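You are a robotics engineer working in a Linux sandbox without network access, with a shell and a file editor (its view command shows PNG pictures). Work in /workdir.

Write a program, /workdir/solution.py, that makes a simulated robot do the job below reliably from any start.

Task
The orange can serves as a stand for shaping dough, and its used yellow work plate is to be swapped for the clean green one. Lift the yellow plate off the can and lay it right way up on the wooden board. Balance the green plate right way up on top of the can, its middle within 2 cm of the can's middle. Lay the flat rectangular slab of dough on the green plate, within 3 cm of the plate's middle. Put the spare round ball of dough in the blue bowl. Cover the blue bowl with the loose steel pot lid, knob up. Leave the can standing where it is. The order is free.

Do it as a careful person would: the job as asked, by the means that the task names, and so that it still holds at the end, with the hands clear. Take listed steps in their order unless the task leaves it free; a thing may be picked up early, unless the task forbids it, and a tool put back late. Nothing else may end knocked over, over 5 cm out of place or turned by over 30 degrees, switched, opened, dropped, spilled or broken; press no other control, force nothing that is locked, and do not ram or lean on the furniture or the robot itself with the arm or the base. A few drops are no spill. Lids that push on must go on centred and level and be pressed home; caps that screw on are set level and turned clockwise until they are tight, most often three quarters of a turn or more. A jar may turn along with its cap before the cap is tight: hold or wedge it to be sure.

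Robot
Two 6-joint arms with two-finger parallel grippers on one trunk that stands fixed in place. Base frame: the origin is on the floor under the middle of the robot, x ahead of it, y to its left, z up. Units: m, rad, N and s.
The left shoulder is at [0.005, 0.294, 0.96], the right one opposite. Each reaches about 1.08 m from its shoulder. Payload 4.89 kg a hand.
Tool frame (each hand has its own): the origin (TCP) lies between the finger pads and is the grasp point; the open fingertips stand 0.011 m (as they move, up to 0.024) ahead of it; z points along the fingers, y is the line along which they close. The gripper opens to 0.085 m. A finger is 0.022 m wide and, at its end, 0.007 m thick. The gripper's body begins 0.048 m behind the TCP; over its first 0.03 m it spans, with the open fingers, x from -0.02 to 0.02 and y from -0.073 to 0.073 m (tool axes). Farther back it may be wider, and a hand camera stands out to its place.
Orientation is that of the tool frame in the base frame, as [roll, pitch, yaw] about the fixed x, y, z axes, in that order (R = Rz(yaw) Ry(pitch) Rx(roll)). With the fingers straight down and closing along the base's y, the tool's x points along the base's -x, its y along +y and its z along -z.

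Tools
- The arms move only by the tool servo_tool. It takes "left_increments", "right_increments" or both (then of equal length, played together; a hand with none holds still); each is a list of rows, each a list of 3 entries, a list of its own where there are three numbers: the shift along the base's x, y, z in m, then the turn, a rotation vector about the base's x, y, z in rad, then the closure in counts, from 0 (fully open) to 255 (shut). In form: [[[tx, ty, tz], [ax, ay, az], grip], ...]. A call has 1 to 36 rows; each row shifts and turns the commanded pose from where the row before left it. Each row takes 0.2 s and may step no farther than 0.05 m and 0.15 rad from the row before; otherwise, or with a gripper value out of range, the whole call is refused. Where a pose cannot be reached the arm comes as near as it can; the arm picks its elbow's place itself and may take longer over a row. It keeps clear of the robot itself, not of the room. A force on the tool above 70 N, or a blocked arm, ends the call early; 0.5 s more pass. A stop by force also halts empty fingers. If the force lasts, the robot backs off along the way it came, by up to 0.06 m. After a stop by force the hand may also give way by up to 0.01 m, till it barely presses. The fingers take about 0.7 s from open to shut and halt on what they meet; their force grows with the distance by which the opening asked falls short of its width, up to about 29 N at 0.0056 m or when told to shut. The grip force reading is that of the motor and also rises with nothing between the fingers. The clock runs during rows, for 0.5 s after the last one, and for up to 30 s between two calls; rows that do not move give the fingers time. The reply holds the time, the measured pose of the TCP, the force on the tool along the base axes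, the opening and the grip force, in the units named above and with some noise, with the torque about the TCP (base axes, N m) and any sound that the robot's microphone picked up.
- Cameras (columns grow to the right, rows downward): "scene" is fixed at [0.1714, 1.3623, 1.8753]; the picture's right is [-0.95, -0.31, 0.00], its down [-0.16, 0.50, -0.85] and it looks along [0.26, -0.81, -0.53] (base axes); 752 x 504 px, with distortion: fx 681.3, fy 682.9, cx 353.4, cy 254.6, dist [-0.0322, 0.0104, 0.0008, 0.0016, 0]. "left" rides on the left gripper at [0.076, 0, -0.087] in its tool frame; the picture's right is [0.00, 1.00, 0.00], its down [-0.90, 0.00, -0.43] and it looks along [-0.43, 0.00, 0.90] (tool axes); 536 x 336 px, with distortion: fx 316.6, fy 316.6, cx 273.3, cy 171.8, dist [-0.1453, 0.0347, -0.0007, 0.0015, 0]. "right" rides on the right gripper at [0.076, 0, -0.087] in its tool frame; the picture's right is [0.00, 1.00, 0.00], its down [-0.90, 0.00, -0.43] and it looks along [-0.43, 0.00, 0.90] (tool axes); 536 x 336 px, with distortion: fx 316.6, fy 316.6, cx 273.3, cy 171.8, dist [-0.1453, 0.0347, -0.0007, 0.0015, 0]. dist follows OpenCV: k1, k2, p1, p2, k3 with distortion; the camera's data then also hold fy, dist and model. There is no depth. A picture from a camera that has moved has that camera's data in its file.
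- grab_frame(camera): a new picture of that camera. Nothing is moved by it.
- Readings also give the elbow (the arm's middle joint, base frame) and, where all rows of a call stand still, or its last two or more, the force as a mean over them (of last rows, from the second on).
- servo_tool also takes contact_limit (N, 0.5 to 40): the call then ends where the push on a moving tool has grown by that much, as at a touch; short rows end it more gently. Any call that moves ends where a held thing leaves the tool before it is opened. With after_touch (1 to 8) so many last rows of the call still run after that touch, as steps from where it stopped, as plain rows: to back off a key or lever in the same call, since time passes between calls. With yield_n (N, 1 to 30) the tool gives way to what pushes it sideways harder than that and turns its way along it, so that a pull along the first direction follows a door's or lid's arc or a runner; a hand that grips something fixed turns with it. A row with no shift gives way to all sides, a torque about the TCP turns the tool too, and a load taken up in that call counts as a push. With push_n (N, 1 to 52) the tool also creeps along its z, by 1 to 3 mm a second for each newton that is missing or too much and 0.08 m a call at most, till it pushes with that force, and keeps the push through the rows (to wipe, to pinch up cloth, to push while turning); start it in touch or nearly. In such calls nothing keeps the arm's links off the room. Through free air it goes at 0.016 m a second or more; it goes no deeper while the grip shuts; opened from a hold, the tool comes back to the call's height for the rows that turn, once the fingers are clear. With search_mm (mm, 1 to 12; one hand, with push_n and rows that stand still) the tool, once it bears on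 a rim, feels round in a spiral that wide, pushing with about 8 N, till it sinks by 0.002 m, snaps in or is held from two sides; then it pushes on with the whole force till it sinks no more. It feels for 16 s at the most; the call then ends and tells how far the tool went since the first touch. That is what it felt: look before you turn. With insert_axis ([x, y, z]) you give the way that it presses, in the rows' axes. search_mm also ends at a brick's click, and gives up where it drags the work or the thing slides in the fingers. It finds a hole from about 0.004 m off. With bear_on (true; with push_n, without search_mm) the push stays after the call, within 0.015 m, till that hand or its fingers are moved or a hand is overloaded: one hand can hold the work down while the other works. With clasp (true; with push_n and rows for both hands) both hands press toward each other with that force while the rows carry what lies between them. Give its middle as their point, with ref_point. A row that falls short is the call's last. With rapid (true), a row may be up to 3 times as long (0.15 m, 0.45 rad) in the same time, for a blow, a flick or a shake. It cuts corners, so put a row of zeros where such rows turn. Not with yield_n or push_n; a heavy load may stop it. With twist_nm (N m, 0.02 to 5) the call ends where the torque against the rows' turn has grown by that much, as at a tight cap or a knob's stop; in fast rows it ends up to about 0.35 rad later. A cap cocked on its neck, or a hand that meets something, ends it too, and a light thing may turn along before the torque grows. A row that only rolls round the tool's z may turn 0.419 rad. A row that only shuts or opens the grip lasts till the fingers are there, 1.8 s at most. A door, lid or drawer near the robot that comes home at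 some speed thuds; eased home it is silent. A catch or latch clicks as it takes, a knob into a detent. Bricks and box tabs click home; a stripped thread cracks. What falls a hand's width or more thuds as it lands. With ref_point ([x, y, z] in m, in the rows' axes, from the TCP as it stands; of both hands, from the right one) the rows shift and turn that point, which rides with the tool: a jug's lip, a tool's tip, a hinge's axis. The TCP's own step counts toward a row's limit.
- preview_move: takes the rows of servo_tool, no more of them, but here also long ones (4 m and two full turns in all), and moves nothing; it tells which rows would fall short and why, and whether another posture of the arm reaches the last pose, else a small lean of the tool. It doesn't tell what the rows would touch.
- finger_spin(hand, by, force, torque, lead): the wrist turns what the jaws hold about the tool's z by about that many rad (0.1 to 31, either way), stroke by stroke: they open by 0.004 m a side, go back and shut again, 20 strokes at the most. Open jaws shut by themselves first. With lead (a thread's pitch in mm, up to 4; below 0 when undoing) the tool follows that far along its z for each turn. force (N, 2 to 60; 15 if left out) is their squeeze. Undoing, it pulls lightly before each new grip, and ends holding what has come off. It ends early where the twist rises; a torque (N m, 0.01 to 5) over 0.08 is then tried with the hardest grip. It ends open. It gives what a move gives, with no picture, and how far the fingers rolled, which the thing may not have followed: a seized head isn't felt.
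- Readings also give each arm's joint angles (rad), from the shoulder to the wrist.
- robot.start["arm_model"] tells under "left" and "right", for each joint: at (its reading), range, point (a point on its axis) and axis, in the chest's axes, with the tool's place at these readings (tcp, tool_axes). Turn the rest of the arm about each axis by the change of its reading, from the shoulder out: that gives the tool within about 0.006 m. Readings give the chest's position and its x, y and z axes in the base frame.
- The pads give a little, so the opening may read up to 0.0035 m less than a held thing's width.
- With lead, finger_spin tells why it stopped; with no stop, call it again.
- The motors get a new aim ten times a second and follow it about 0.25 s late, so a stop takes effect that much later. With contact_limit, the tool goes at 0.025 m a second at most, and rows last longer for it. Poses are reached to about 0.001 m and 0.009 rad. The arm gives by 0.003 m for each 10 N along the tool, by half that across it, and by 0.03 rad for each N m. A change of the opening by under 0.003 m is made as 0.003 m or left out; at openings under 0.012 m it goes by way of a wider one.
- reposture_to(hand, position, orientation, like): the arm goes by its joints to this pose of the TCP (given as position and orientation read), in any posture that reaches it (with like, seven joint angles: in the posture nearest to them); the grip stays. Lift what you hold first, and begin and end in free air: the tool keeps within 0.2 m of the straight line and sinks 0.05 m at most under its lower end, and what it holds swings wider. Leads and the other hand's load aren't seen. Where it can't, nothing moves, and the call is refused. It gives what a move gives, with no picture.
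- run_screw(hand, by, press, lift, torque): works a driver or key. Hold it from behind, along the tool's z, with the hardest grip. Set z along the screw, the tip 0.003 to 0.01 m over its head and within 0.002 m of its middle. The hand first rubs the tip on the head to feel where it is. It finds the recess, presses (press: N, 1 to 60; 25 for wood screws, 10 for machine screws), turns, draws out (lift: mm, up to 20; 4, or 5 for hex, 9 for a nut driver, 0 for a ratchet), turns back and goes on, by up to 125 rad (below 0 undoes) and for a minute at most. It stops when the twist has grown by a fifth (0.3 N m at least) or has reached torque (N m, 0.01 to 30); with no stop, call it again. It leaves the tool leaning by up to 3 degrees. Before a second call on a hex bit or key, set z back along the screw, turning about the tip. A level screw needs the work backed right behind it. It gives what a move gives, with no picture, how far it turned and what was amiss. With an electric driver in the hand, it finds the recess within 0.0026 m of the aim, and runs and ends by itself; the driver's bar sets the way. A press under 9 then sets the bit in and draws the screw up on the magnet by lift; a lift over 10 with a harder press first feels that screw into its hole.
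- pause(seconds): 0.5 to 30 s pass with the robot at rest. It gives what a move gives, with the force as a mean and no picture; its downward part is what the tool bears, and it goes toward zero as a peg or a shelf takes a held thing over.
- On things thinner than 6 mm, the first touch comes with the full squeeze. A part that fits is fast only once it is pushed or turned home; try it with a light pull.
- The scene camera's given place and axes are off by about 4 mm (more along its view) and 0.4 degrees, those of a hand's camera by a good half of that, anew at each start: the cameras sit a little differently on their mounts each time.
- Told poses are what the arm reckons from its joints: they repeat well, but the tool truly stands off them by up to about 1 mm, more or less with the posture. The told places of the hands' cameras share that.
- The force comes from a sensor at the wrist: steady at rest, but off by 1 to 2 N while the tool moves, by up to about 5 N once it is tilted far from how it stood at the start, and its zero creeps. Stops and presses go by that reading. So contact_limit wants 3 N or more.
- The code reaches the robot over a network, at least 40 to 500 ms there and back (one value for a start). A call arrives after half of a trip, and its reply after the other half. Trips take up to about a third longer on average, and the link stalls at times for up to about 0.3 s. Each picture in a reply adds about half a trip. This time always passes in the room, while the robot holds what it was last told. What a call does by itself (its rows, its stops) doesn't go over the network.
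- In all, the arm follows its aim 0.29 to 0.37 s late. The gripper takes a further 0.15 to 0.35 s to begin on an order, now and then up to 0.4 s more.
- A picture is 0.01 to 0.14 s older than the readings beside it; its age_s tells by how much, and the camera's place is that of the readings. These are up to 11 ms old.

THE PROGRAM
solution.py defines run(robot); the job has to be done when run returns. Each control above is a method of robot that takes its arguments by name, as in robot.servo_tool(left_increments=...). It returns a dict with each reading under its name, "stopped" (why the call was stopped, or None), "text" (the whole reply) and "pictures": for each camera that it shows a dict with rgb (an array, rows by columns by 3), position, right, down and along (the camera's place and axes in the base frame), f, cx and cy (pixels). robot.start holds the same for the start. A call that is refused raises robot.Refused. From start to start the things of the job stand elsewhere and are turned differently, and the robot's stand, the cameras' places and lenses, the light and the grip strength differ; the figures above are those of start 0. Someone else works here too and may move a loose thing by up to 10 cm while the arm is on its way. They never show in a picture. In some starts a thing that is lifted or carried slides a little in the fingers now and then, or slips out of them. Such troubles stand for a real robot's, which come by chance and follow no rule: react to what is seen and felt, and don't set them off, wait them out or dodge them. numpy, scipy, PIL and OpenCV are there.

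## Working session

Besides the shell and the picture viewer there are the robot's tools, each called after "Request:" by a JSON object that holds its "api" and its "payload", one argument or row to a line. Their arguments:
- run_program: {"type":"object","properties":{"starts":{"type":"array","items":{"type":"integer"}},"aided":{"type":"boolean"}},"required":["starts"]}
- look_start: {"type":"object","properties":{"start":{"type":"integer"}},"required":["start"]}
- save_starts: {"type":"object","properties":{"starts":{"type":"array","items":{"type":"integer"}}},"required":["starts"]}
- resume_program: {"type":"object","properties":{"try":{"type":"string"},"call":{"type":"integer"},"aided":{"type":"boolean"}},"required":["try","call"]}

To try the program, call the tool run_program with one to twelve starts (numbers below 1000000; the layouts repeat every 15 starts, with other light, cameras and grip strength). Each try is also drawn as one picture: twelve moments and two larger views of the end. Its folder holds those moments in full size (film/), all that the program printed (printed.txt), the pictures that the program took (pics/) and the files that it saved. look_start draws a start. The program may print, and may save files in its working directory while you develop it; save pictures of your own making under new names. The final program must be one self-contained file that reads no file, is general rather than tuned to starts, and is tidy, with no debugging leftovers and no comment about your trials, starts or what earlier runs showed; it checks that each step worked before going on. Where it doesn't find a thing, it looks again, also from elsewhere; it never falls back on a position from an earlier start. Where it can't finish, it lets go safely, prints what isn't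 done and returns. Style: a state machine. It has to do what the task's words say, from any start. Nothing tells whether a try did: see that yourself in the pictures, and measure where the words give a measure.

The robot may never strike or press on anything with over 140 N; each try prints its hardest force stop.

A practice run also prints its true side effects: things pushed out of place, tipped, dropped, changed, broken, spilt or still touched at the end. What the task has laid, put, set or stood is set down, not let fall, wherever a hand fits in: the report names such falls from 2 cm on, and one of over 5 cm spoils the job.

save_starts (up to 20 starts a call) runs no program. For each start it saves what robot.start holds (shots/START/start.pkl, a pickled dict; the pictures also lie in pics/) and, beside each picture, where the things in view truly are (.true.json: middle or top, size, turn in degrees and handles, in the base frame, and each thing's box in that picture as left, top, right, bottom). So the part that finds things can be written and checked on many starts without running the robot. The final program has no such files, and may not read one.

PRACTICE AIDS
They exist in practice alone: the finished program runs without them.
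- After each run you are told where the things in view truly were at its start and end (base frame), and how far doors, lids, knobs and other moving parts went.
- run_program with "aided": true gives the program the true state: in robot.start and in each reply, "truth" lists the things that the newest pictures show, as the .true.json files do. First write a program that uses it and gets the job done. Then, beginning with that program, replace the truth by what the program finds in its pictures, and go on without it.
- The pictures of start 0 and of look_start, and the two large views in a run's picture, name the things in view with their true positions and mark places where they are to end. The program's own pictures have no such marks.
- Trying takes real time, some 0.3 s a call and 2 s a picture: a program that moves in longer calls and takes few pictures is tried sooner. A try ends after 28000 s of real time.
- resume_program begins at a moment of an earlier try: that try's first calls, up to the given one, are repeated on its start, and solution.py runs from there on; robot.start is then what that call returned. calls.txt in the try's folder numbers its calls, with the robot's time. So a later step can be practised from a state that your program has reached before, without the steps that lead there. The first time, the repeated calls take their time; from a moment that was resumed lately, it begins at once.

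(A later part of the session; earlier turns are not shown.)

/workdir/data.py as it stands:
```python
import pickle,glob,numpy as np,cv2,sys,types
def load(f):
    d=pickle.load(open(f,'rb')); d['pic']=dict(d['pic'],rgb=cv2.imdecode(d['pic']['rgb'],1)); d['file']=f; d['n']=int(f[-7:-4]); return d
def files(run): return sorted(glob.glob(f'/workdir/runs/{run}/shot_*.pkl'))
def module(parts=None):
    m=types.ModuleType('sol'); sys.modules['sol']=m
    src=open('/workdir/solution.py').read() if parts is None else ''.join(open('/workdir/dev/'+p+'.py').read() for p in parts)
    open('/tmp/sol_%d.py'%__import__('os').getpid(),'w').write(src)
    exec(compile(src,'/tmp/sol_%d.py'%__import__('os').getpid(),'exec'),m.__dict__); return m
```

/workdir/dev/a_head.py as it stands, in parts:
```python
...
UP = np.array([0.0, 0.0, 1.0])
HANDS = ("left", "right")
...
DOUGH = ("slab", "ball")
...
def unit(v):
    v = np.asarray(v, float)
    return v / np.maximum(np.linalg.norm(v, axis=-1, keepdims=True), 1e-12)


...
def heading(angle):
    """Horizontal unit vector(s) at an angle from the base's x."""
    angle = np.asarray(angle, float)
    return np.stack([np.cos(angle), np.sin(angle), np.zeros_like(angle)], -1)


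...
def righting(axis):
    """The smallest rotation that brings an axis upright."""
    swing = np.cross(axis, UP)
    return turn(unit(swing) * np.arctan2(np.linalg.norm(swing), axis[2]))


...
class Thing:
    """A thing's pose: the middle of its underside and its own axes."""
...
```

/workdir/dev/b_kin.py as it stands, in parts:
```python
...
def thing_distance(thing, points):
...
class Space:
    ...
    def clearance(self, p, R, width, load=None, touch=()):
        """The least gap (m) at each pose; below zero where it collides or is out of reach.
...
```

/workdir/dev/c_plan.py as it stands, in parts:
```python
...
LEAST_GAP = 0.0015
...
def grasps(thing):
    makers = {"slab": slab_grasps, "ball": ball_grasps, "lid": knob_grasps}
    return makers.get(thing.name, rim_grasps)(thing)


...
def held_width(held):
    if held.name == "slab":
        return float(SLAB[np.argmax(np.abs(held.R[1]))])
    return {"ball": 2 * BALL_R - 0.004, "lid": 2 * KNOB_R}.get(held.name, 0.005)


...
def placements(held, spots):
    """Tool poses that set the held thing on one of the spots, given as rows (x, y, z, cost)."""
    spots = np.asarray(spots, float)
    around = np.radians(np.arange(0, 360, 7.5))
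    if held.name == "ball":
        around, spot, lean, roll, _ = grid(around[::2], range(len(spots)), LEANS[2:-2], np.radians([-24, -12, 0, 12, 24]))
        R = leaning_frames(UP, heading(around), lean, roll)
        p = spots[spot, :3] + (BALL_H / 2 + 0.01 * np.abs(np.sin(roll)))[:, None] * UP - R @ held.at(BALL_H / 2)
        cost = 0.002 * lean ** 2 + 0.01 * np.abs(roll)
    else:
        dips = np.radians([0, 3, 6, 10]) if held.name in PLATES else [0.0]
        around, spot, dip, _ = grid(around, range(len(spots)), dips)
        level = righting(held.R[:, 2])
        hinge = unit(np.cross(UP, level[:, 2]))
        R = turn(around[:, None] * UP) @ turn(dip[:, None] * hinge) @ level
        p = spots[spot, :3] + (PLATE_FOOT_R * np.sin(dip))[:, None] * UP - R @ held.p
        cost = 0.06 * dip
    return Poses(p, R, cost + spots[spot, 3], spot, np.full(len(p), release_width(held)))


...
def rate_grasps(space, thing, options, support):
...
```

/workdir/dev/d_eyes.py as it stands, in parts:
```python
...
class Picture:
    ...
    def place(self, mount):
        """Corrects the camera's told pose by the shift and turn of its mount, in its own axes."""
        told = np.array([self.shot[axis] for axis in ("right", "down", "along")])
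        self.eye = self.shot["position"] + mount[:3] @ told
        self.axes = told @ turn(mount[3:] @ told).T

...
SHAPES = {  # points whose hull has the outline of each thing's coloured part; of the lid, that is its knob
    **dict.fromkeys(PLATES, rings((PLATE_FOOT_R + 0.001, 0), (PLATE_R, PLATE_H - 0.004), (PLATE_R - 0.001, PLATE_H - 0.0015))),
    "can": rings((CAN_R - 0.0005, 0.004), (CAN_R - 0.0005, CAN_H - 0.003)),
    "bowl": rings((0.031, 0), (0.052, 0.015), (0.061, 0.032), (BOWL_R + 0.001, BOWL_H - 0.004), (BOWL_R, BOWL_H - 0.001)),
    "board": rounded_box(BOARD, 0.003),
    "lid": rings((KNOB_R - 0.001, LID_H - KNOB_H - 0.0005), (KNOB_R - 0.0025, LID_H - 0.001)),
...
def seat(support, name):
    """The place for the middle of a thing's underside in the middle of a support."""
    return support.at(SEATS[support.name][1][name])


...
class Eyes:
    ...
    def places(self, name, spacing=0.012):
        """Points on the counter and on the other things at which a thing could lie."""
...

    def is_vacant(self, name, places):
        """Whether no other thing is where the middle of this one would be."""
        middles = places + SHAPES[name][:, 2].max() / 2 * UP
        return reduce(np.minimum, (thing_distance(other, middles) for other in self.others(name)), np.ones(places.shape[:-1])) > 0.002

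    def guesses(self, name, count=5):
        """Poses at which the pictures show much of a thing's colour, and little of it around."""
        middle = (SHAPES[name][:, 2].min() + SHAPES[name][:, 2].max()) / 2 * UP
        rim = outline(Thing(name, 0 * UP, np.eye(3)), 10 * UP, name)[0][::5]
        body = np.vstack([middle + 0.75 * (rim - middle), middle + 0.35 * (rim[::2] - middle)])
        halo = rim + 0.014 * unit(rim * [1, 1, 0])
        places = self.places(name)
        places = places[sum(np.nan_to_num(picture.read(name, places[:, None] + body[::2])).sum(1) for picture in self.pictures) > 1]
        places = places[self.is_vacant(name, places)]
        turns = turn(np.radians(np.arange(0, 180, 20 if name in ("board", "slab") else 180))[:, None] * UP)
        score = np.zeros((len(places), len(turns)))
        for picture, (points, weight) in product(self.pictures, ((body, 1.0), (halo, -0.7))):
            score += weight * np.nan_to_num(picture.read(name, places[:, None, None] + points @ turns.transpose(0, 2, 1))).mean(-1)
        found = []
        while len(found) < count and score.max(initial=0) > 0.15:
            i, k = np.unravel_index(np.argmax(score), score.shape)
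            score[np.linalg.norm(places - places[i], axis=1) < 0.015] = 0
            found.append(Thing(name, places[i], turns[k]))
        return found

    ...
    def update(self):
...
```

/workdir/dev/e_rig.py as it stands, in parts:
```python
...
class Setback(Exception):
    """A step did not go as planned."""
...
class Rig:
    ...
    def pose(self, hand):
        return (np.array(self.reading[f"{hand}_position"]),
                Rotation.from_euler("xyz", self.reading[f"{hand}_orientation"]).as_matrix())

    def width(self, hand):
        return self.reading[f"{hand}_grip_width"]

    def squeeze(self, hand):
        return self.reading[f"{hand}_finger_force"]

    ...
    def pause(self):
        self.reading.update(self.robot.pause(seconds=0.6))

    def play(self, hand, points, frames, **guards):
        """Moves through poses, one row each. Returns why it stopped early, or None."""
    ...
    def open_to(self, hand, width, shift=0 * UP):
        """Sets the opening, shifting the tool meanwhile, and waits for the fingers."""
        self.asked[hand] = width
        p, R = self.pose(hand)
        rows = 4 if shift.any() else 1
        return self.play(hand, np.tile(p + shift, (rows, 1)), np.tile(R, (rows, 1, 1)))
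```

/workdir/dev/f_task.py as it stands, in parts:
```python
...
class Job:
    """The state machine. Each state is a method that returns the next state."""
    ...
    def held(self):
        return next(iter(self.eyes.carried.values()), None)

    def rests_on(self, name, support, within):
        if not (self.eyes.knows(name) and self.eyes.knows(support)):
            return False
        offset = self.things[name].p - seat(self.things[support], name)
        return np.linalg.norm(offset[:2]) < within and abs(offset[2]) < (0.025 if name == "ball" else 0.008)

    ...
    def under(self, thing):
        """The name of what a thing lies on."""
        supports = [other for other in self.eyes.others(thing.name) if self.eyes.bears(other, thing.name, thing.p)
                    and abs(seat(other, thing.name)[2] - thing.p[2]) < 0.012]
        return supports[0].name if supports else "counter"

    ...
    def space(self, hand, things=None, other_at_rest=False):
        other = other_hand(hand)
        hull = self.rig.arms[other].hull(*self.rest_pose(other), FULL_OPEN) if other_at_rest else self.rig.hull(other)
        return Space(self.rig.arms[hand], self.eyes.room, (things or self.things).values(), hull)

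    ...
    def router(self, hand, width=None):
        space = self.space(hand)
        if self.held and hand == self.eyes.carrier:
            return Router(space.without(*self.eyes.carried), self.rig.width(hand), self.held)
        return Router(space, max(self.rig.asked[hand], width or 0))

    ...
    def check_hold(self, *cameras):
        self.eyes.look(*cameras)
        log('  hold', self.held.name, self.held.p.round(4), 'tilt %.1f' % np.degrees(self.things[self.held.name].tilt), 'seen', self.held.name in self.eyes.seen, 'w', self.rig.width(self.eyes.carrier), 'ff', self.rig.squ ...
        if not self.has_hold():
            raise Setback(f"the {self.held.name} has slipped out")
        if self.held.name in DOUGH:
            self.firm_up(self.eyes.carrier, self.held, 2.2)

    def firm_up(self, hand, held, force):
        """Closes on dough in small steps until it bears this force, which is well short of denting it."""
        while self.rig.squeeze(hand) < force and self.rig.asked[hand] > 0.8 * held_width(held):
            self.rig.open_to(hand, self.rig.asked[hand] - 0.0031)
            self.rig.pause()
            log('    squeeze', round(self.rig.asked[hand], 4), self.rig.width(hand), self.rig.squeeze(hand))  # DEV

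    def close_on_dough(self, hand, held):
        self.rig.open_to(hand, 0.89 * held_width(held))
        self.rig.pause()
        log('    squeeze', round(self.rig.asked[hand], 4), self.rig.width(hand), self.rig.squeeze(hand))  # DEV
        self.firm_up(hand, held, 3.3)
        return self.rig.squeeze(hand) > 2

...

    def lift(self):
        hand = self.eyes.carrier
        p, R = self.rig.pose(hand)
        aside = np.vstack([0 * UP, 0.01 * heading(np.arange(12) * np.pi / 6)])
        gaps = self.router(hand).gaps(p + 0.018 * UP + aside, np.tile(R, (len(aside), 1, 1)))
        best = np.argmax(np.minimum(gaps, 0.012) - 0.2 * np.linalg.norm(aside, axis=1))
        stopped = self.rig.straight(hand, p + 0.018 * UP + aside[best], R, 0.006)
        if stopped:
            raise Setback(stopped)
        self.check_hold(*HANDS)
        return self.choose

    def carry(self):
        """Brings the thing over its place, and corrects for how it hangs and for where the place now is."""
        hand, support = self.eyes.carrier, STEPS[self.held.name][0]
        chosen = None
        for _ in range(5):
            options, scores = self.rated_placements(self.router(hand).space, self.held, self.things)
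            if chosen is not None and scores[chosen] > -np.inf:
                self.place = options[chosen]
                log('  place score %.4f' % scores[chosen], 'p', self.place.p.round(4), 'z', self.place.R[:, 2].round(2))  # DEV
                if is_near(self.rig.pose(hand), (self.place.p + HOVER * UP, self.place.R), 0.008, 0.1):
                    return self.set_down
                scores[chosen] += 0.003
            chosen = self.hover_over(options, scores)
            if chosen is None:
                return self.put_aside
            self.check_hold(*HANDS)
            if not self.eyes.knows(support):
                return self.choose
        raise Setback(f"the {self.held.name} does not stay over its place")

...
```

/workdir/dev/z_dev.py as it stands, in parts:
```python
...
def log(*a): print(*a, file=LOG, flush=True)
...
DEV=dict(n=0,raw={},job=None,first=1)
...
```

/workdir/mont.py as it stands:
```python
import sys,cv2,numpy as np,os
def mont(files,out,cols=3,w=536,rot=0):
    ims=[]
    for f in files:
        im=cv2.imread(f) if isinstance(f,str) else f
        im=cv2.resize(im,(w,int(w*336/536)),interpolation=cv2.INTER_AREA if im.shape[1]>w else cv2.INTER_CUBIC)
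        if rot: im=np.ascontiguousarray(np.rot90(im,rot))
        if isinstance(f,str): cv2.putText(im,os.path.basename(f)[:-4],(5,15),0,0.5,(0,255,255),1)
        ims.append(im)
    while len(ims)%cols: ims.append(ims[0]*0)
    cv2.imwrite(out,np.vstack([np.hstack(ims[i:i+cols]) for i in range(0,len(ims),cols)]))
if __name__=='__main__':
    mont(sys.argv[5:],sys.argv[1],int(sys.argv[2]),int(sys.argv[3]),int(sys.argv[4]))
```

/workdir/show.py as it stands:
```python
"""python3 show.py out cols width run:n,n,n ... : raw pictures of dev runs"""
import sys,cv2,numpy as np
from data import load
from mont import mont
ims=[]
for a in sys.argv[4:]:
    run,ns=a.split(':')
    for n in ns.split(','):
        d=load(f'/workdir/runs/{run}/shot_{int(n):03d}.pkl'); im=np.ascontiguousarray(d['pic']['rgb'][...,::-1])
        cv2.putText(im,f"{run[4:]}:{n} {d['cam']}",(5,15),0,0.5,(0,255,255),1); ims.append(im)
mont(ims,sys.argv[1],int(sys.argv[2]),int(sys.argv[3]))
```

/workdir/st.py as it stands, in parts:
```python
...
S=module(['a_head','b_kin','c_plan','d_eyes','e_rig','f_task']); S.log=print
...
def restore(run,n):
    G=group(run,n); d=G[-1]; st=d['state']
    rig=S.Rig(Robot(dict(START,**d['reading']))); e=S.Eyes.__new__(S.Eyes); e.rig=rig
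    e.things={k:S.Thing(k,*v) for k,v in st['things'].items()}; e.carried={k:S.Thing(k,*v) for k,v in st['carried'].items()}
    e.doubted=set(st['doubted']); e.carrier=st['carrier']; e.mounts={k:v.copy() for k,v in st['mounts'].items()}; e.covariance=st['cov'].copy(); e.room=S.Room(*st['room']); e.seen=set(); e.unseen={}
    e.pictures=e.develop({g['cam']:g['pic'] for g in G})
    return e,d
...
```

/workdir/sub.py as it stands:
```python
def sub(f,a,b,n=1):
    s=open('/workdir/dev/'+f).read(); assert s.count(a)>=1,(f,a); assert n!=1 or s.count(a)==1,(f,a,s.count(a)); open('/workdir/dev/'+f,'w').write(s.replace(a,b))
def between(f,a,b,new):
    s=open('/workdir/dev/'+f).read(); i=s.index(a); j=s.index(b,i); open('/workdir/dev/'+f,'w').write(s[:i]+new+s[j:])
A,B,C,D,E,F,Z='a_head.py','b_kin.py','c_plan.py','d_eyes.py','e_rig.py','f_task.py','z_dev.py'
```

```bash
cd /workdir && grep -v -E "^  travel|rrt|closed|at grasp|hold |STATE choose|STATE carry|STATE recover" runs/015_start3/log.txt | cut -c1-132 | awk '/look/{ if (c++%4 && !/\?/) next } {print}' | sed -n '14,100p'
```

```text
STATE grasp ('yellow', 'left') 28.7
  look 12 lr 0.4s yel:0+ gre:1+ can:1+ bow:4. boa:1. lid:1. bal:1+ sla:3+
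STATE lift ('yellow', 'left') 35.2
  place score 0.0060 p [0.5754 0.1708 0.9558] z [ 0.84  0.28 -0.47]
STATE set_down ('yellow', 'left') 43.5
  down err [-0.0002 -0.0002 -0.0064] F [0.8, 1.3, -2.5] w 0.0027 stopped in row 9 (left hand): the force on the tool changed by as m
  look 20 lr 0.1s yel:5+h(3) gre:1+ can:1+ bow:4. boa:1+ lid:2+ bal:1+ sla:2+
STATE release ('yellow', 'left') 47.8
STATE reach ('slab', 'left') 51.9
  plan slab left score -0.0042 w 0.085 p [ 0.6955 -0.1274  0.9178] z [ 0.01  0.13 -0.99] y [-0.99  0.12  0.  ]
STATE grasp ('slab', 'left') 75.5
  look 28 lr 0.1s yel:2+ gre:1+ can:1+ bow:4. boa:1+ lid:1+ bal:0. sla:1.
    squeeze 0.0712 0.0724 2.0
    squeeze 0.0681 0.0699 3.9
STATE lift ('slab', 'left') 85.7
  look 36 lr 0.1s yel:2+ gre:1+ can:1+ bow:4. boa:2+ lid:1+ bal:1+ sla:4+h(1)
  place score 0.0124 p [ 0.6485 -0.2472  0.9812] z [ 0.14 -0.03 -0.99]
    squeeze 0.065 0.0664 4.5
  place score 0.0123 p [ 0.6487 -0.2468  0.981 ] z [ 0.15 -0.05 -0.99]
  place score 0.0123 p [ 0.6531 -0.247   0.9826] z [ 0.13 -0.13 -0.98]
  look 44 lr 0.3s yel:2+ gre:1+ can:2+ bow:4. boa:2+ lid:1+ bal:1+ sla:5+h(4)
  place score 0.0123 p [ 0.6516 -0.2507  0.979 ] z [ 0.11 -0.17 -0.98]
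SETBACK in carry: the slab does not stay over its place
  place score 0.0122 p [ 0.647  -0.2496  0.9806] z [ 0.09 -0.16 -0.98]
STATE set_down ('slab', 'left') 120.3
  down err [ 0.0001 -0.0005  0.0041] F [0.3, 0.5, 1.2] w 0.0667 stopped in row 8 (left hand): the force on the tool changed by as mu
  look 53 lr 0.1s yel:2+ gre:1+ can:1+ bow:4. boa:1+ lid:1+ bal:1+ sla:4+h(4)
STATE release ('slab', 'left') 124.3
STATE reach ('green', 'right') 128.2
  plan green right score 0.0071 w 0.026 p [ 0.5664 -0.2955  0.9781] z [ 0.81  0.44 -0.39] y [0.34 0.18 0.92]
STATE grasp ('green', 'right') 155.8
  look 61 lr 0.1s yel:1+ gre:1+ can:1+ bow:4+ boa:1+ lid:1+ bal:1+ sla:1+
STATE lift ('green', 'right') 161.9
  place score 0.0127 p [ 0.6018 -0.0779  1.0374] z [ 0.8   0.57 -0.17]
  look 69 lr 0.1s yel:2+ gre:2+h(0) can:1+ bow:3+ boa:1+ lid:1+ bal:0+ sla:5+h(0)
  place score 0.0127 p [ 0.6039 -0.0786  1.0366] z [ 0.8   0.58 -0.15]
STATE set_down ('green', 'right') 172.9
  down err [ 0.     -0.0003 -0.001 ] F [1.4, -0.7, -1.4] w 0.0051 stopped in row 9 (right hand): the force on the tool changed by as
STATE release ('green', 'right') 177.0
STATE reach ('ball', 'left') 181.1
  plan ball left score 0.0010 w 0.072 p [ 0.8527 -0.1272  0.9235] z [ 0.38 -0.   -0.92] y [-0. -1.  0.]
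  look 77 lr 0.2s yel:1+ gre:2+ can:1+ bow:3+ boa:1+ lid:1. bal:0+ sla:3+
STATE grasp ('ball', 'left') 203.5
    squeeze 0.0463 0.0489 4.1
STATE lift ('ball', 'left') 211.1
  look 85 lr 0.1s yel:2+ gre:2+ can:1+ bow:2+ boa:2+ lid:1. bal:2+h(15) sla:3+
  place score 0.0008 p [ 0.6471 -0.2619  0.9359] z [-0.05 -0.2  -0.98]
STATE set_down ('ball', 'left') 223.3
  down err [ 0.0004  0.0001 -0.0016] F [0.5, 0.6, 0.7] w 0.0483 stopped in row 9 (left hand): the force on the tool changed by as mu
STATE release ('ball', 'left') 228.0
STATE reach ('lid', 'left') 232.0
  look 93 lr 0.2s yel:1+ gre:3+ can:1+ bow:2+ boa:1+ lid:1+ bal:3+ sla:3+
  plan lid left score 0.0123 w 0.055 p [0.8413 0.0468 0.9475] z [ 0.24 -0.44 -0.87] y [-0.87 -0.49  0.  ]
STATE grasp ('lid', 'left') 256.8
STATE lift ('lid', 'left') 263.0
  look 101 lr 0.4s yel:7+ gre:4+ can:1+ bow:3+ boa:7+ lid:1+h(59) bal:2+ sla:4+
SETBACK in carry: the way ahead is no longer clear
STATE lift ('lid', 'left') 271.8
  look 110 lr 0.2s yel:3+ gre:3+ can:1+ bow:3+ boa:3+ lid:2+h(57) bal:2+ sla:3+
  look 118 lr 0.5s yel:2+ gre:2. can:1+ bow:3+ boa:2+ lid:1+h(9) bal:2+ sla:4+
  place score 0.0127 p [ 0.6489 -0.2464  1.013 ] z [ 0.3  -0.37 -0.88]
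STATE set_down ('lid', 'left') 306.7
  down err [-0.0002  0.0001 -0.0016] F [1.0, 1.7, 0.9] w 0.0375 stopped in row 9 (left hand): the force on the tool changed by as mu
STATE release ('lid', 'left') 311.2
  look 126 lr 0.3s yel:2+ gre:2+ can:1+ bow:3. boa:2+ lid:2+ bal:2. sla:4+
STATE finish ('lid', 'left') 315.1
    found slab [ 0.686 -0.03   1.015]  1.04 [('l', 0.52, 0.53), ('r', 0.55, 0.9), ('s', 0.53, 0.63)]
SETBACK in finish: a finished step has come undone
STATE survey ('lid', 'left') 325.0
    found slab [ 0.686 -0.03   1.015]  1.02 [('l', 0.52, 0.53), ('r', 0.53, 0.88), ('s', 0.53, 0.63)]
STATE reach ('slab', 'left') 325.0
  plan slab left score 0.0107 w 0.070 p [ 0.6798 -0.0231  1.0417] z [ 0.13  0.02 -0.99] y [ 0.14 -0.99  0.  ]
  look 136 lr 0.1s yel:1+ gre:1+ can:1+ bow:3. boa:2+ lid:1+ bal:. sla:7+
STATE grasp ('slab', 'left') 338.4
    squeeze 0.0445 0.0448 1.3
    squeeze 0.0414 0.0443 1.2
    squeeze 0.0383 0.0365 12.2
STATE lift ('slab', 'left') 352.8
SETBACK in lift: stopped in row 4 (left hand): the held thing left the tool; the commanded pose is now the measured one
  place score 0.0093 p [ 0.6809 -0.0164  1.0609] z [ 0.05  0.16 -0.99]
  look 145 lr 0.3s yel:1+ gre:1+ can:1+ bow:3. boa:2+ lid:1+ bal:. sla:4+h(1)
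  place score 0.0093 p [ 0.6821 -0.0141  1.0599] z [ 0.04  0.08 -1.  ]
  place score 0.0094 p [ 0.6825 -0.0163  1.0602] z [ 0.08  0.03 -1.  ]
  look 153 lr 0.2s yel:1+ gre:2+ can:1+ bow:3. boa:2+ lid:1+ bal:. sla:4+h(3)
  place score 0.0094 p [ 0.6756 -0.0192  1.0624] z [ 0.18  0.01 -0.98]
  look 161 lr 0.3s yel:2+ gre:1+ can:1+ bow:3. boa:2+ lid:1+ bal:. sla:1+h(4)
  look 169 lr 0.2s yel:1+ gre:2+ can:1+ bow:3. boa:2+ lid:1+ bal:. sla:4+h(7)
```

```bash
cd /workdir && sed -n "/STATE grasp (.lid/,/STATE set_down (.lid/p" runs/015_start3/log.txt | cut -c1-170 | head -24; python3 show.py view/a.png 3 500 015_start3:96,98,100,97,99,101
```

```text
STATE grasp ('lid', 'left') 256.8
  at grasp err [0.0001 0.0005 0.0008] None
  look 97 lr 0.2s yel:1+ gre:3+ can:1+ bow:2+ boa:2+ lid:1+ bal:2+ sla:3+
    closed 0.0375 24.3
STATE lift ('lid', 'left') 263.0
  look 99 lr 0.2s yel:3+ gre:3+ can:1+ bow:3+ boa:1+ lid:1+h(8) bal:2+ sla:4+
  hold lid [-0.0128 -0.0006  0.0477] tilt 6.6 seen True w 0.0375 ff 24.0
STATE choose ('lid', 'left') 264.6
STATE carry ('lid', 'left') 264.6
    rrt 8
  travel left [ 0.649 -0.244  1.037] legs [(19, -0.0035), (13, 0.016), (8, 0.0203), (28, 0.0202), (48, 0.0196), (13, 0.013)]
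  look 101 lr 0.4s yel:7+ gre:4+ can:1+ bow:3+ boa:7+ lid:1+h(59) bal:2+ sla:4+
  hold lid [ 0.018  -0.0032  0.046 ] tilt 59.8 seen True w 0.0375 ff 24.1
SETBACK in carry: the way ahead is no longer clear
STATE recover ('lid', 'left') 269.8
  look 104 lrs 0.3s yel:5+ gre:3+ can:1+ bow:3+ boa:5+ lid:1+h(59) bal:2+ sla:3+
  hold lid [ 0.0175 -0.0032  0.0465] seen True w 0.0375 ff 23.6
STATE lift ('lid', 'left') 271.8
  look 106 lr 0.2s yel:4+ gre:3+ can:1+ bow:3+ boa:4+ lid:2+h(59) bal:2+ sla:3+
  hold lid [ 0.0177 -0.0034  0.0461] tilt 59.7 seen True w 0.0375 ff 23.5
STATE choose ('lid', 'left') 274.2
STATE carry ('lid', 'left') 274.2
    rrt 16
  travel left [ 0.647 -0.246  1.037] legs [(15, 0.0081), (11, 0.0174), (26, 0.0198), (139, 0.0181), (29, 0.0163), (3, 0.013)]
```

View /workdir/view/a.png

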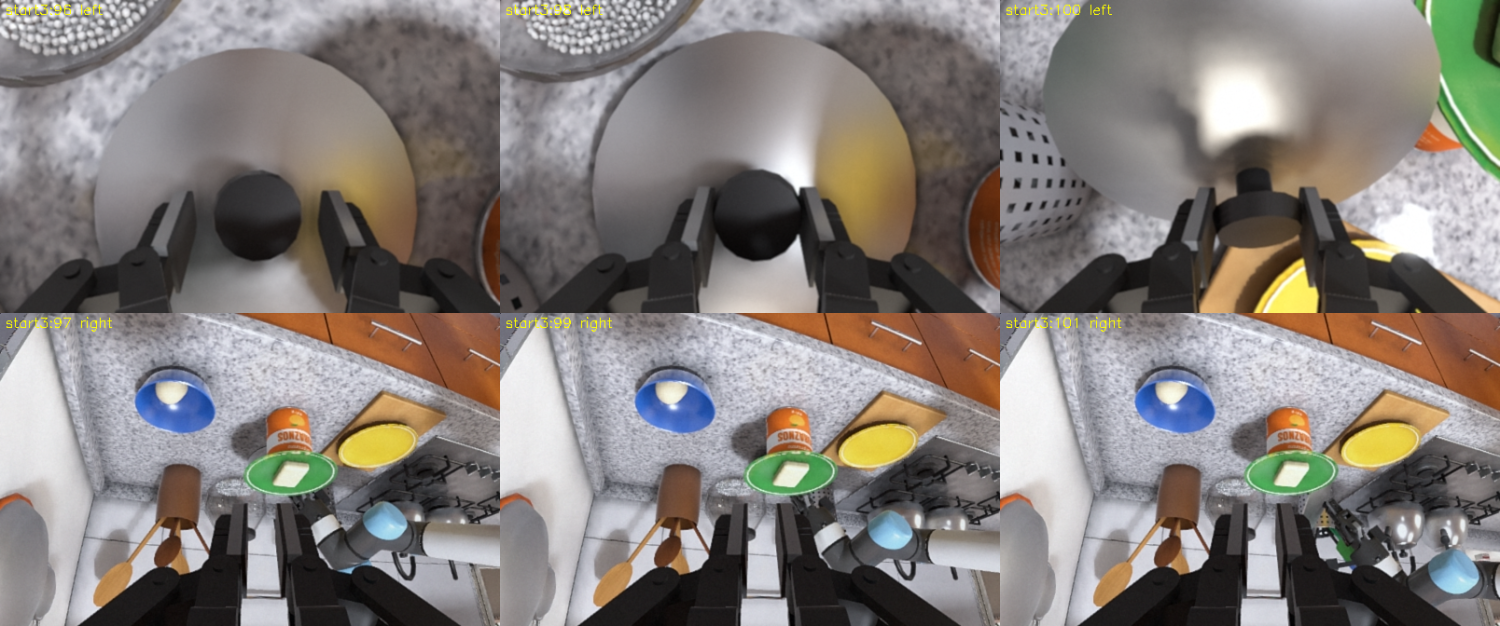

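```bash
cd /workdir && python3 - <<'E'
from sub import *
sub(C,'''        level = righting(held.R[:, 2])
''','''        downward = np.diag([1.0, -1.0, -1.0])
        level = righting(unit(downward @ held.R[:, 2] * [1, held.name != "slab", 1])) @ downward
''')
between(F,'    def firm_up','    def close_on_dough','''    def firm_up(self, hand, held, force):
        """Closes on dough by one further step if it bears less than this force, which is far from denting it."""
        if self.rig.squeeze(hand) < force and self.rig.asked[hand] > 0.88 * held_width(held):
            self.rig.open_to(hand, self.rig.asked[hand] - 0.0035)
            self.rig.pause()
            log('    squeeze', round(self.rig.asked[hand], 4), self.rig.width(hand), self.rig.squeeze(hand))  # DEV

''')
sub(F,'''self.place.R), 0.008, 0.1):''','''self.place.R), 0.008, 0.25 if self.held.name in DOUGH else 0.1):''')
sub(F,'''(0.025 if name == "ball" else 0.008)''','''{"ball": 0.025, "slab": 0.012}.get(name, 0.008)''')
sub(D,'''        places = places[self.is_vacant(name, places)]
        turns''','''        places = places[self.is_vacant(name, places) & self.is_vacant(name, places, 0.003)]
        turns''')
sub(D,'''    def is_vacant(self, name, places):
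        """Whether no other thing is where the middle of this one would be."""
        middles = places + SHAPES[name][:, 2].max() / 2 * UP
        return reduce(np.minimum, (thing_distance(other, middles) for''','''    def is_vacant(self, name, places, height=None):
        """Whether no other thing is where this one would be, at half its height or at the given one."""
        points = places + (height or SHAPES[name][:, 2].max() / 2) * UP
        return reduce(np.minimum, (thing_distance(other, points) for''')
between(F,'    def lift(self):','    def carry(self):','''    def lift(self):
        """Draws the thing clear of its neighbours and raises it, again if it droops onto its support."""
        hand = self.eyes.carrier
        aside = np.vstack([0 * UP, *(far * heading(np.arange(16) * np.pi / 8) for far in (0.005, 0.01))])
        for again in range(3):
            router, (p, R) = self.router(hand), self.rig.pose(hand)
            frames, below = np.tile(R, (len(aside), 1, 1)), ("counter", self.under(self.origin))
            gaps = np.min([router.space.clearance(p + rise * UP + aside, frames, router.width, router.load, below)
                           for rise in (0.003, 0.01, 0.018)], axis=0)
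            best = np.argmax(np.minimum(gaps, 0.008) - 0.2 * np.linalg.norm(aside, axis=1))
            if again and (gaps[best] < LEAST_GAP or router.gaps(p[None], R[None])[0] > 0.005):
                break
            path = p + aside[best] + np.array([0.002, 0.004, 0.008, 0.013, 0.018])[:, None] * UP
            log('  lift', aside[best].round(3), gaps[[0, best]].round(4))  # DEV
            stopped = self.rig.play(hand, path, frames[:len(path)])
            if stopped:
                raise Setback(stopped)
            self.check_hold(*HANDS)
        return self.choose

''')
E
cat > t1.py <<'E'
from st import *
def mkjob(e):
    j=S.Job.__new__(S.Job); j.rig=e.rig; j.eyes=e; j.things=e.things; j.failed={n:[] for n in S.STEPS}; return j
if __name__=='__main__':
    e,d=restore('015_start1',26); e.update(); j=mkjob(e); T=e.things
    on=S.Thing('green',S.seat(T['can'],'green'),np.eye(3)); away=S.Thing('green',np.array([0.5,0.5,0.9]),np.eye(3))
    for tag,g in (('bowl',T['green']),('can',on),('away',away)):
        th=dict(T,green=g)
        for h in S.HANDS:
            o=S.grasps(T['slab']); sp=j.space(h,th,True); sc=S.rate_grasps(sp,T['slab'],o,'counter'); i=np.argmax(sc)
            gap=np.array([sp.clearance(o.p[o.width==w],o.R[o.width==w],w,touch=('slab','counter')).max() for w in np.unique(o.width)])
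            print(tag,h,round(sc[i],4),o.R[i][:,2].round(2),o.width[i],gap.round(4))
E
python3 t1.py; grep "found slab" runs/015_start3/log.txt | head -3
```

```text
    found slab [ 0.667 -0.087  0.9  ]  1.48 [('l', 0.87, 0.87), ('r', 0.62, 0.62)]
bowl left -0.0111 [-0. -0. -1.] 0.0853 [-0.0027 -0.0032  0.0032]
bowl right -0.0111 [-0. -0. -1.] 0.0853 [-0.0003  0.0005  0.0032]
can left -inf [-0.8  -0.34 -0.49] 0.061 [-0.0068 -0.0062  0.0004]
can right -inf [-0.8  -0.34 -0.49] 0.061 [ 0.0041  0.0027 -0.0137]
away left -0.0012 [-0.03  0.13 -0.99] 0.0853 [-0.0018 -0.0032  0.0154]
away right -0.0014 [-0. -0. -1.] 0.0853 [0.0046 0.0027 0.0145]
    found slab [ 0.7   -0.121  0.9  ]  1.04 [('l', 0.43, 0.55), ('r', 0.75, 0.75)]
    found slab [ 0.686 -0.03   1.015]  1.04 [('l', 0.52, 0.53), ('r', 0.55, 0.9), ('s', 0.53, 0.63)]
    found slab [ 0.686 -0.03   1.015]  1.02 [('l', 0.52, 0.53), ('r', 0.53, 0.88), ('s', 0.53, 0.63)]
```

```bash
cd /workdir && ls && wc -l dev/*.py && cat build.sh && cat sub.py
```

```text
__pycache__
ba1.py
ba2.py
ba3.py
build.sh
data.py
dbg.py
dev
dev_bak1
fake.py
fk.sh
geo.py
kn.py
lidr.py
mont.py
ov.py
ovl.py
pics
rep.sh
replay.py
room1.py
room2.py
rp.py
runs
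shots
show.py
solution.py
st.py
start0
sub.py
swap.py
t1.py
tmp1.py
tmp2.py
tmp3.py
tmp4.py
tmp5.py
tmp6.py
tmp7.py
tmp8.py
truth.py
view
vis.py
   108 dev/a_head.py
   255 dev/b_kin.py
    45 dev/base.py
   346 dev/c_plan.py
   552 dev/d_eyes.py
    33 dev/d_truth.py
    74 dev/e_rig.py
    26 dev/ex1.py
    51 dev/ex2.py
    16 dev/ex3.py
    30 dev/ex4.py
    29 dev/ex5.py
   501 dev/f_task.py
   276 dev/old_eyes.py
    35 dev/z_dev.py
  2377 total
#!/bin/sh
# ./build.sh: development build; ./build.sh final: without the DEV lines
cd /workdir
if [ "$1" = final ]; then cat dev/a_head.py dev/b_kin.py dev/c_plan.py dev/d_eyes.py dev/e_rig.py dev/f_task.py | grep -v '# DEV' > solution.py
else cat dev/a_head.py dev/b_kin.py dev/c_plan.py dev/d_eyes.py dev/e_rig.py dev/f_task.py dev/z_dev.py > solution.py; fi
python3 -m py_compile solution.py
def sub(f,a,b,n=1):
    s=open('/workdir/dev/'+f).read(); assert s.count(a)>=1,(f,a); assert n!=1 or s.count(a)==1,(f,a,s.count(a)); open('/workdir/dev/'+f,'w').write(s.replace(a,b))
def between(f,a,b,new):
    s=open('/workdir/dev/'+f).read(); i=s.index(a); j=s.index(b,i); open('/workdir/dev/'+f,'w').write(s[:i]+new+s[j:])
A,B,C,D,E,F,Z='a_head.py','b_kin.py','c_plan.py','d_eyes.py','e_rig.py','f_task.py','z_dev.py'
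```

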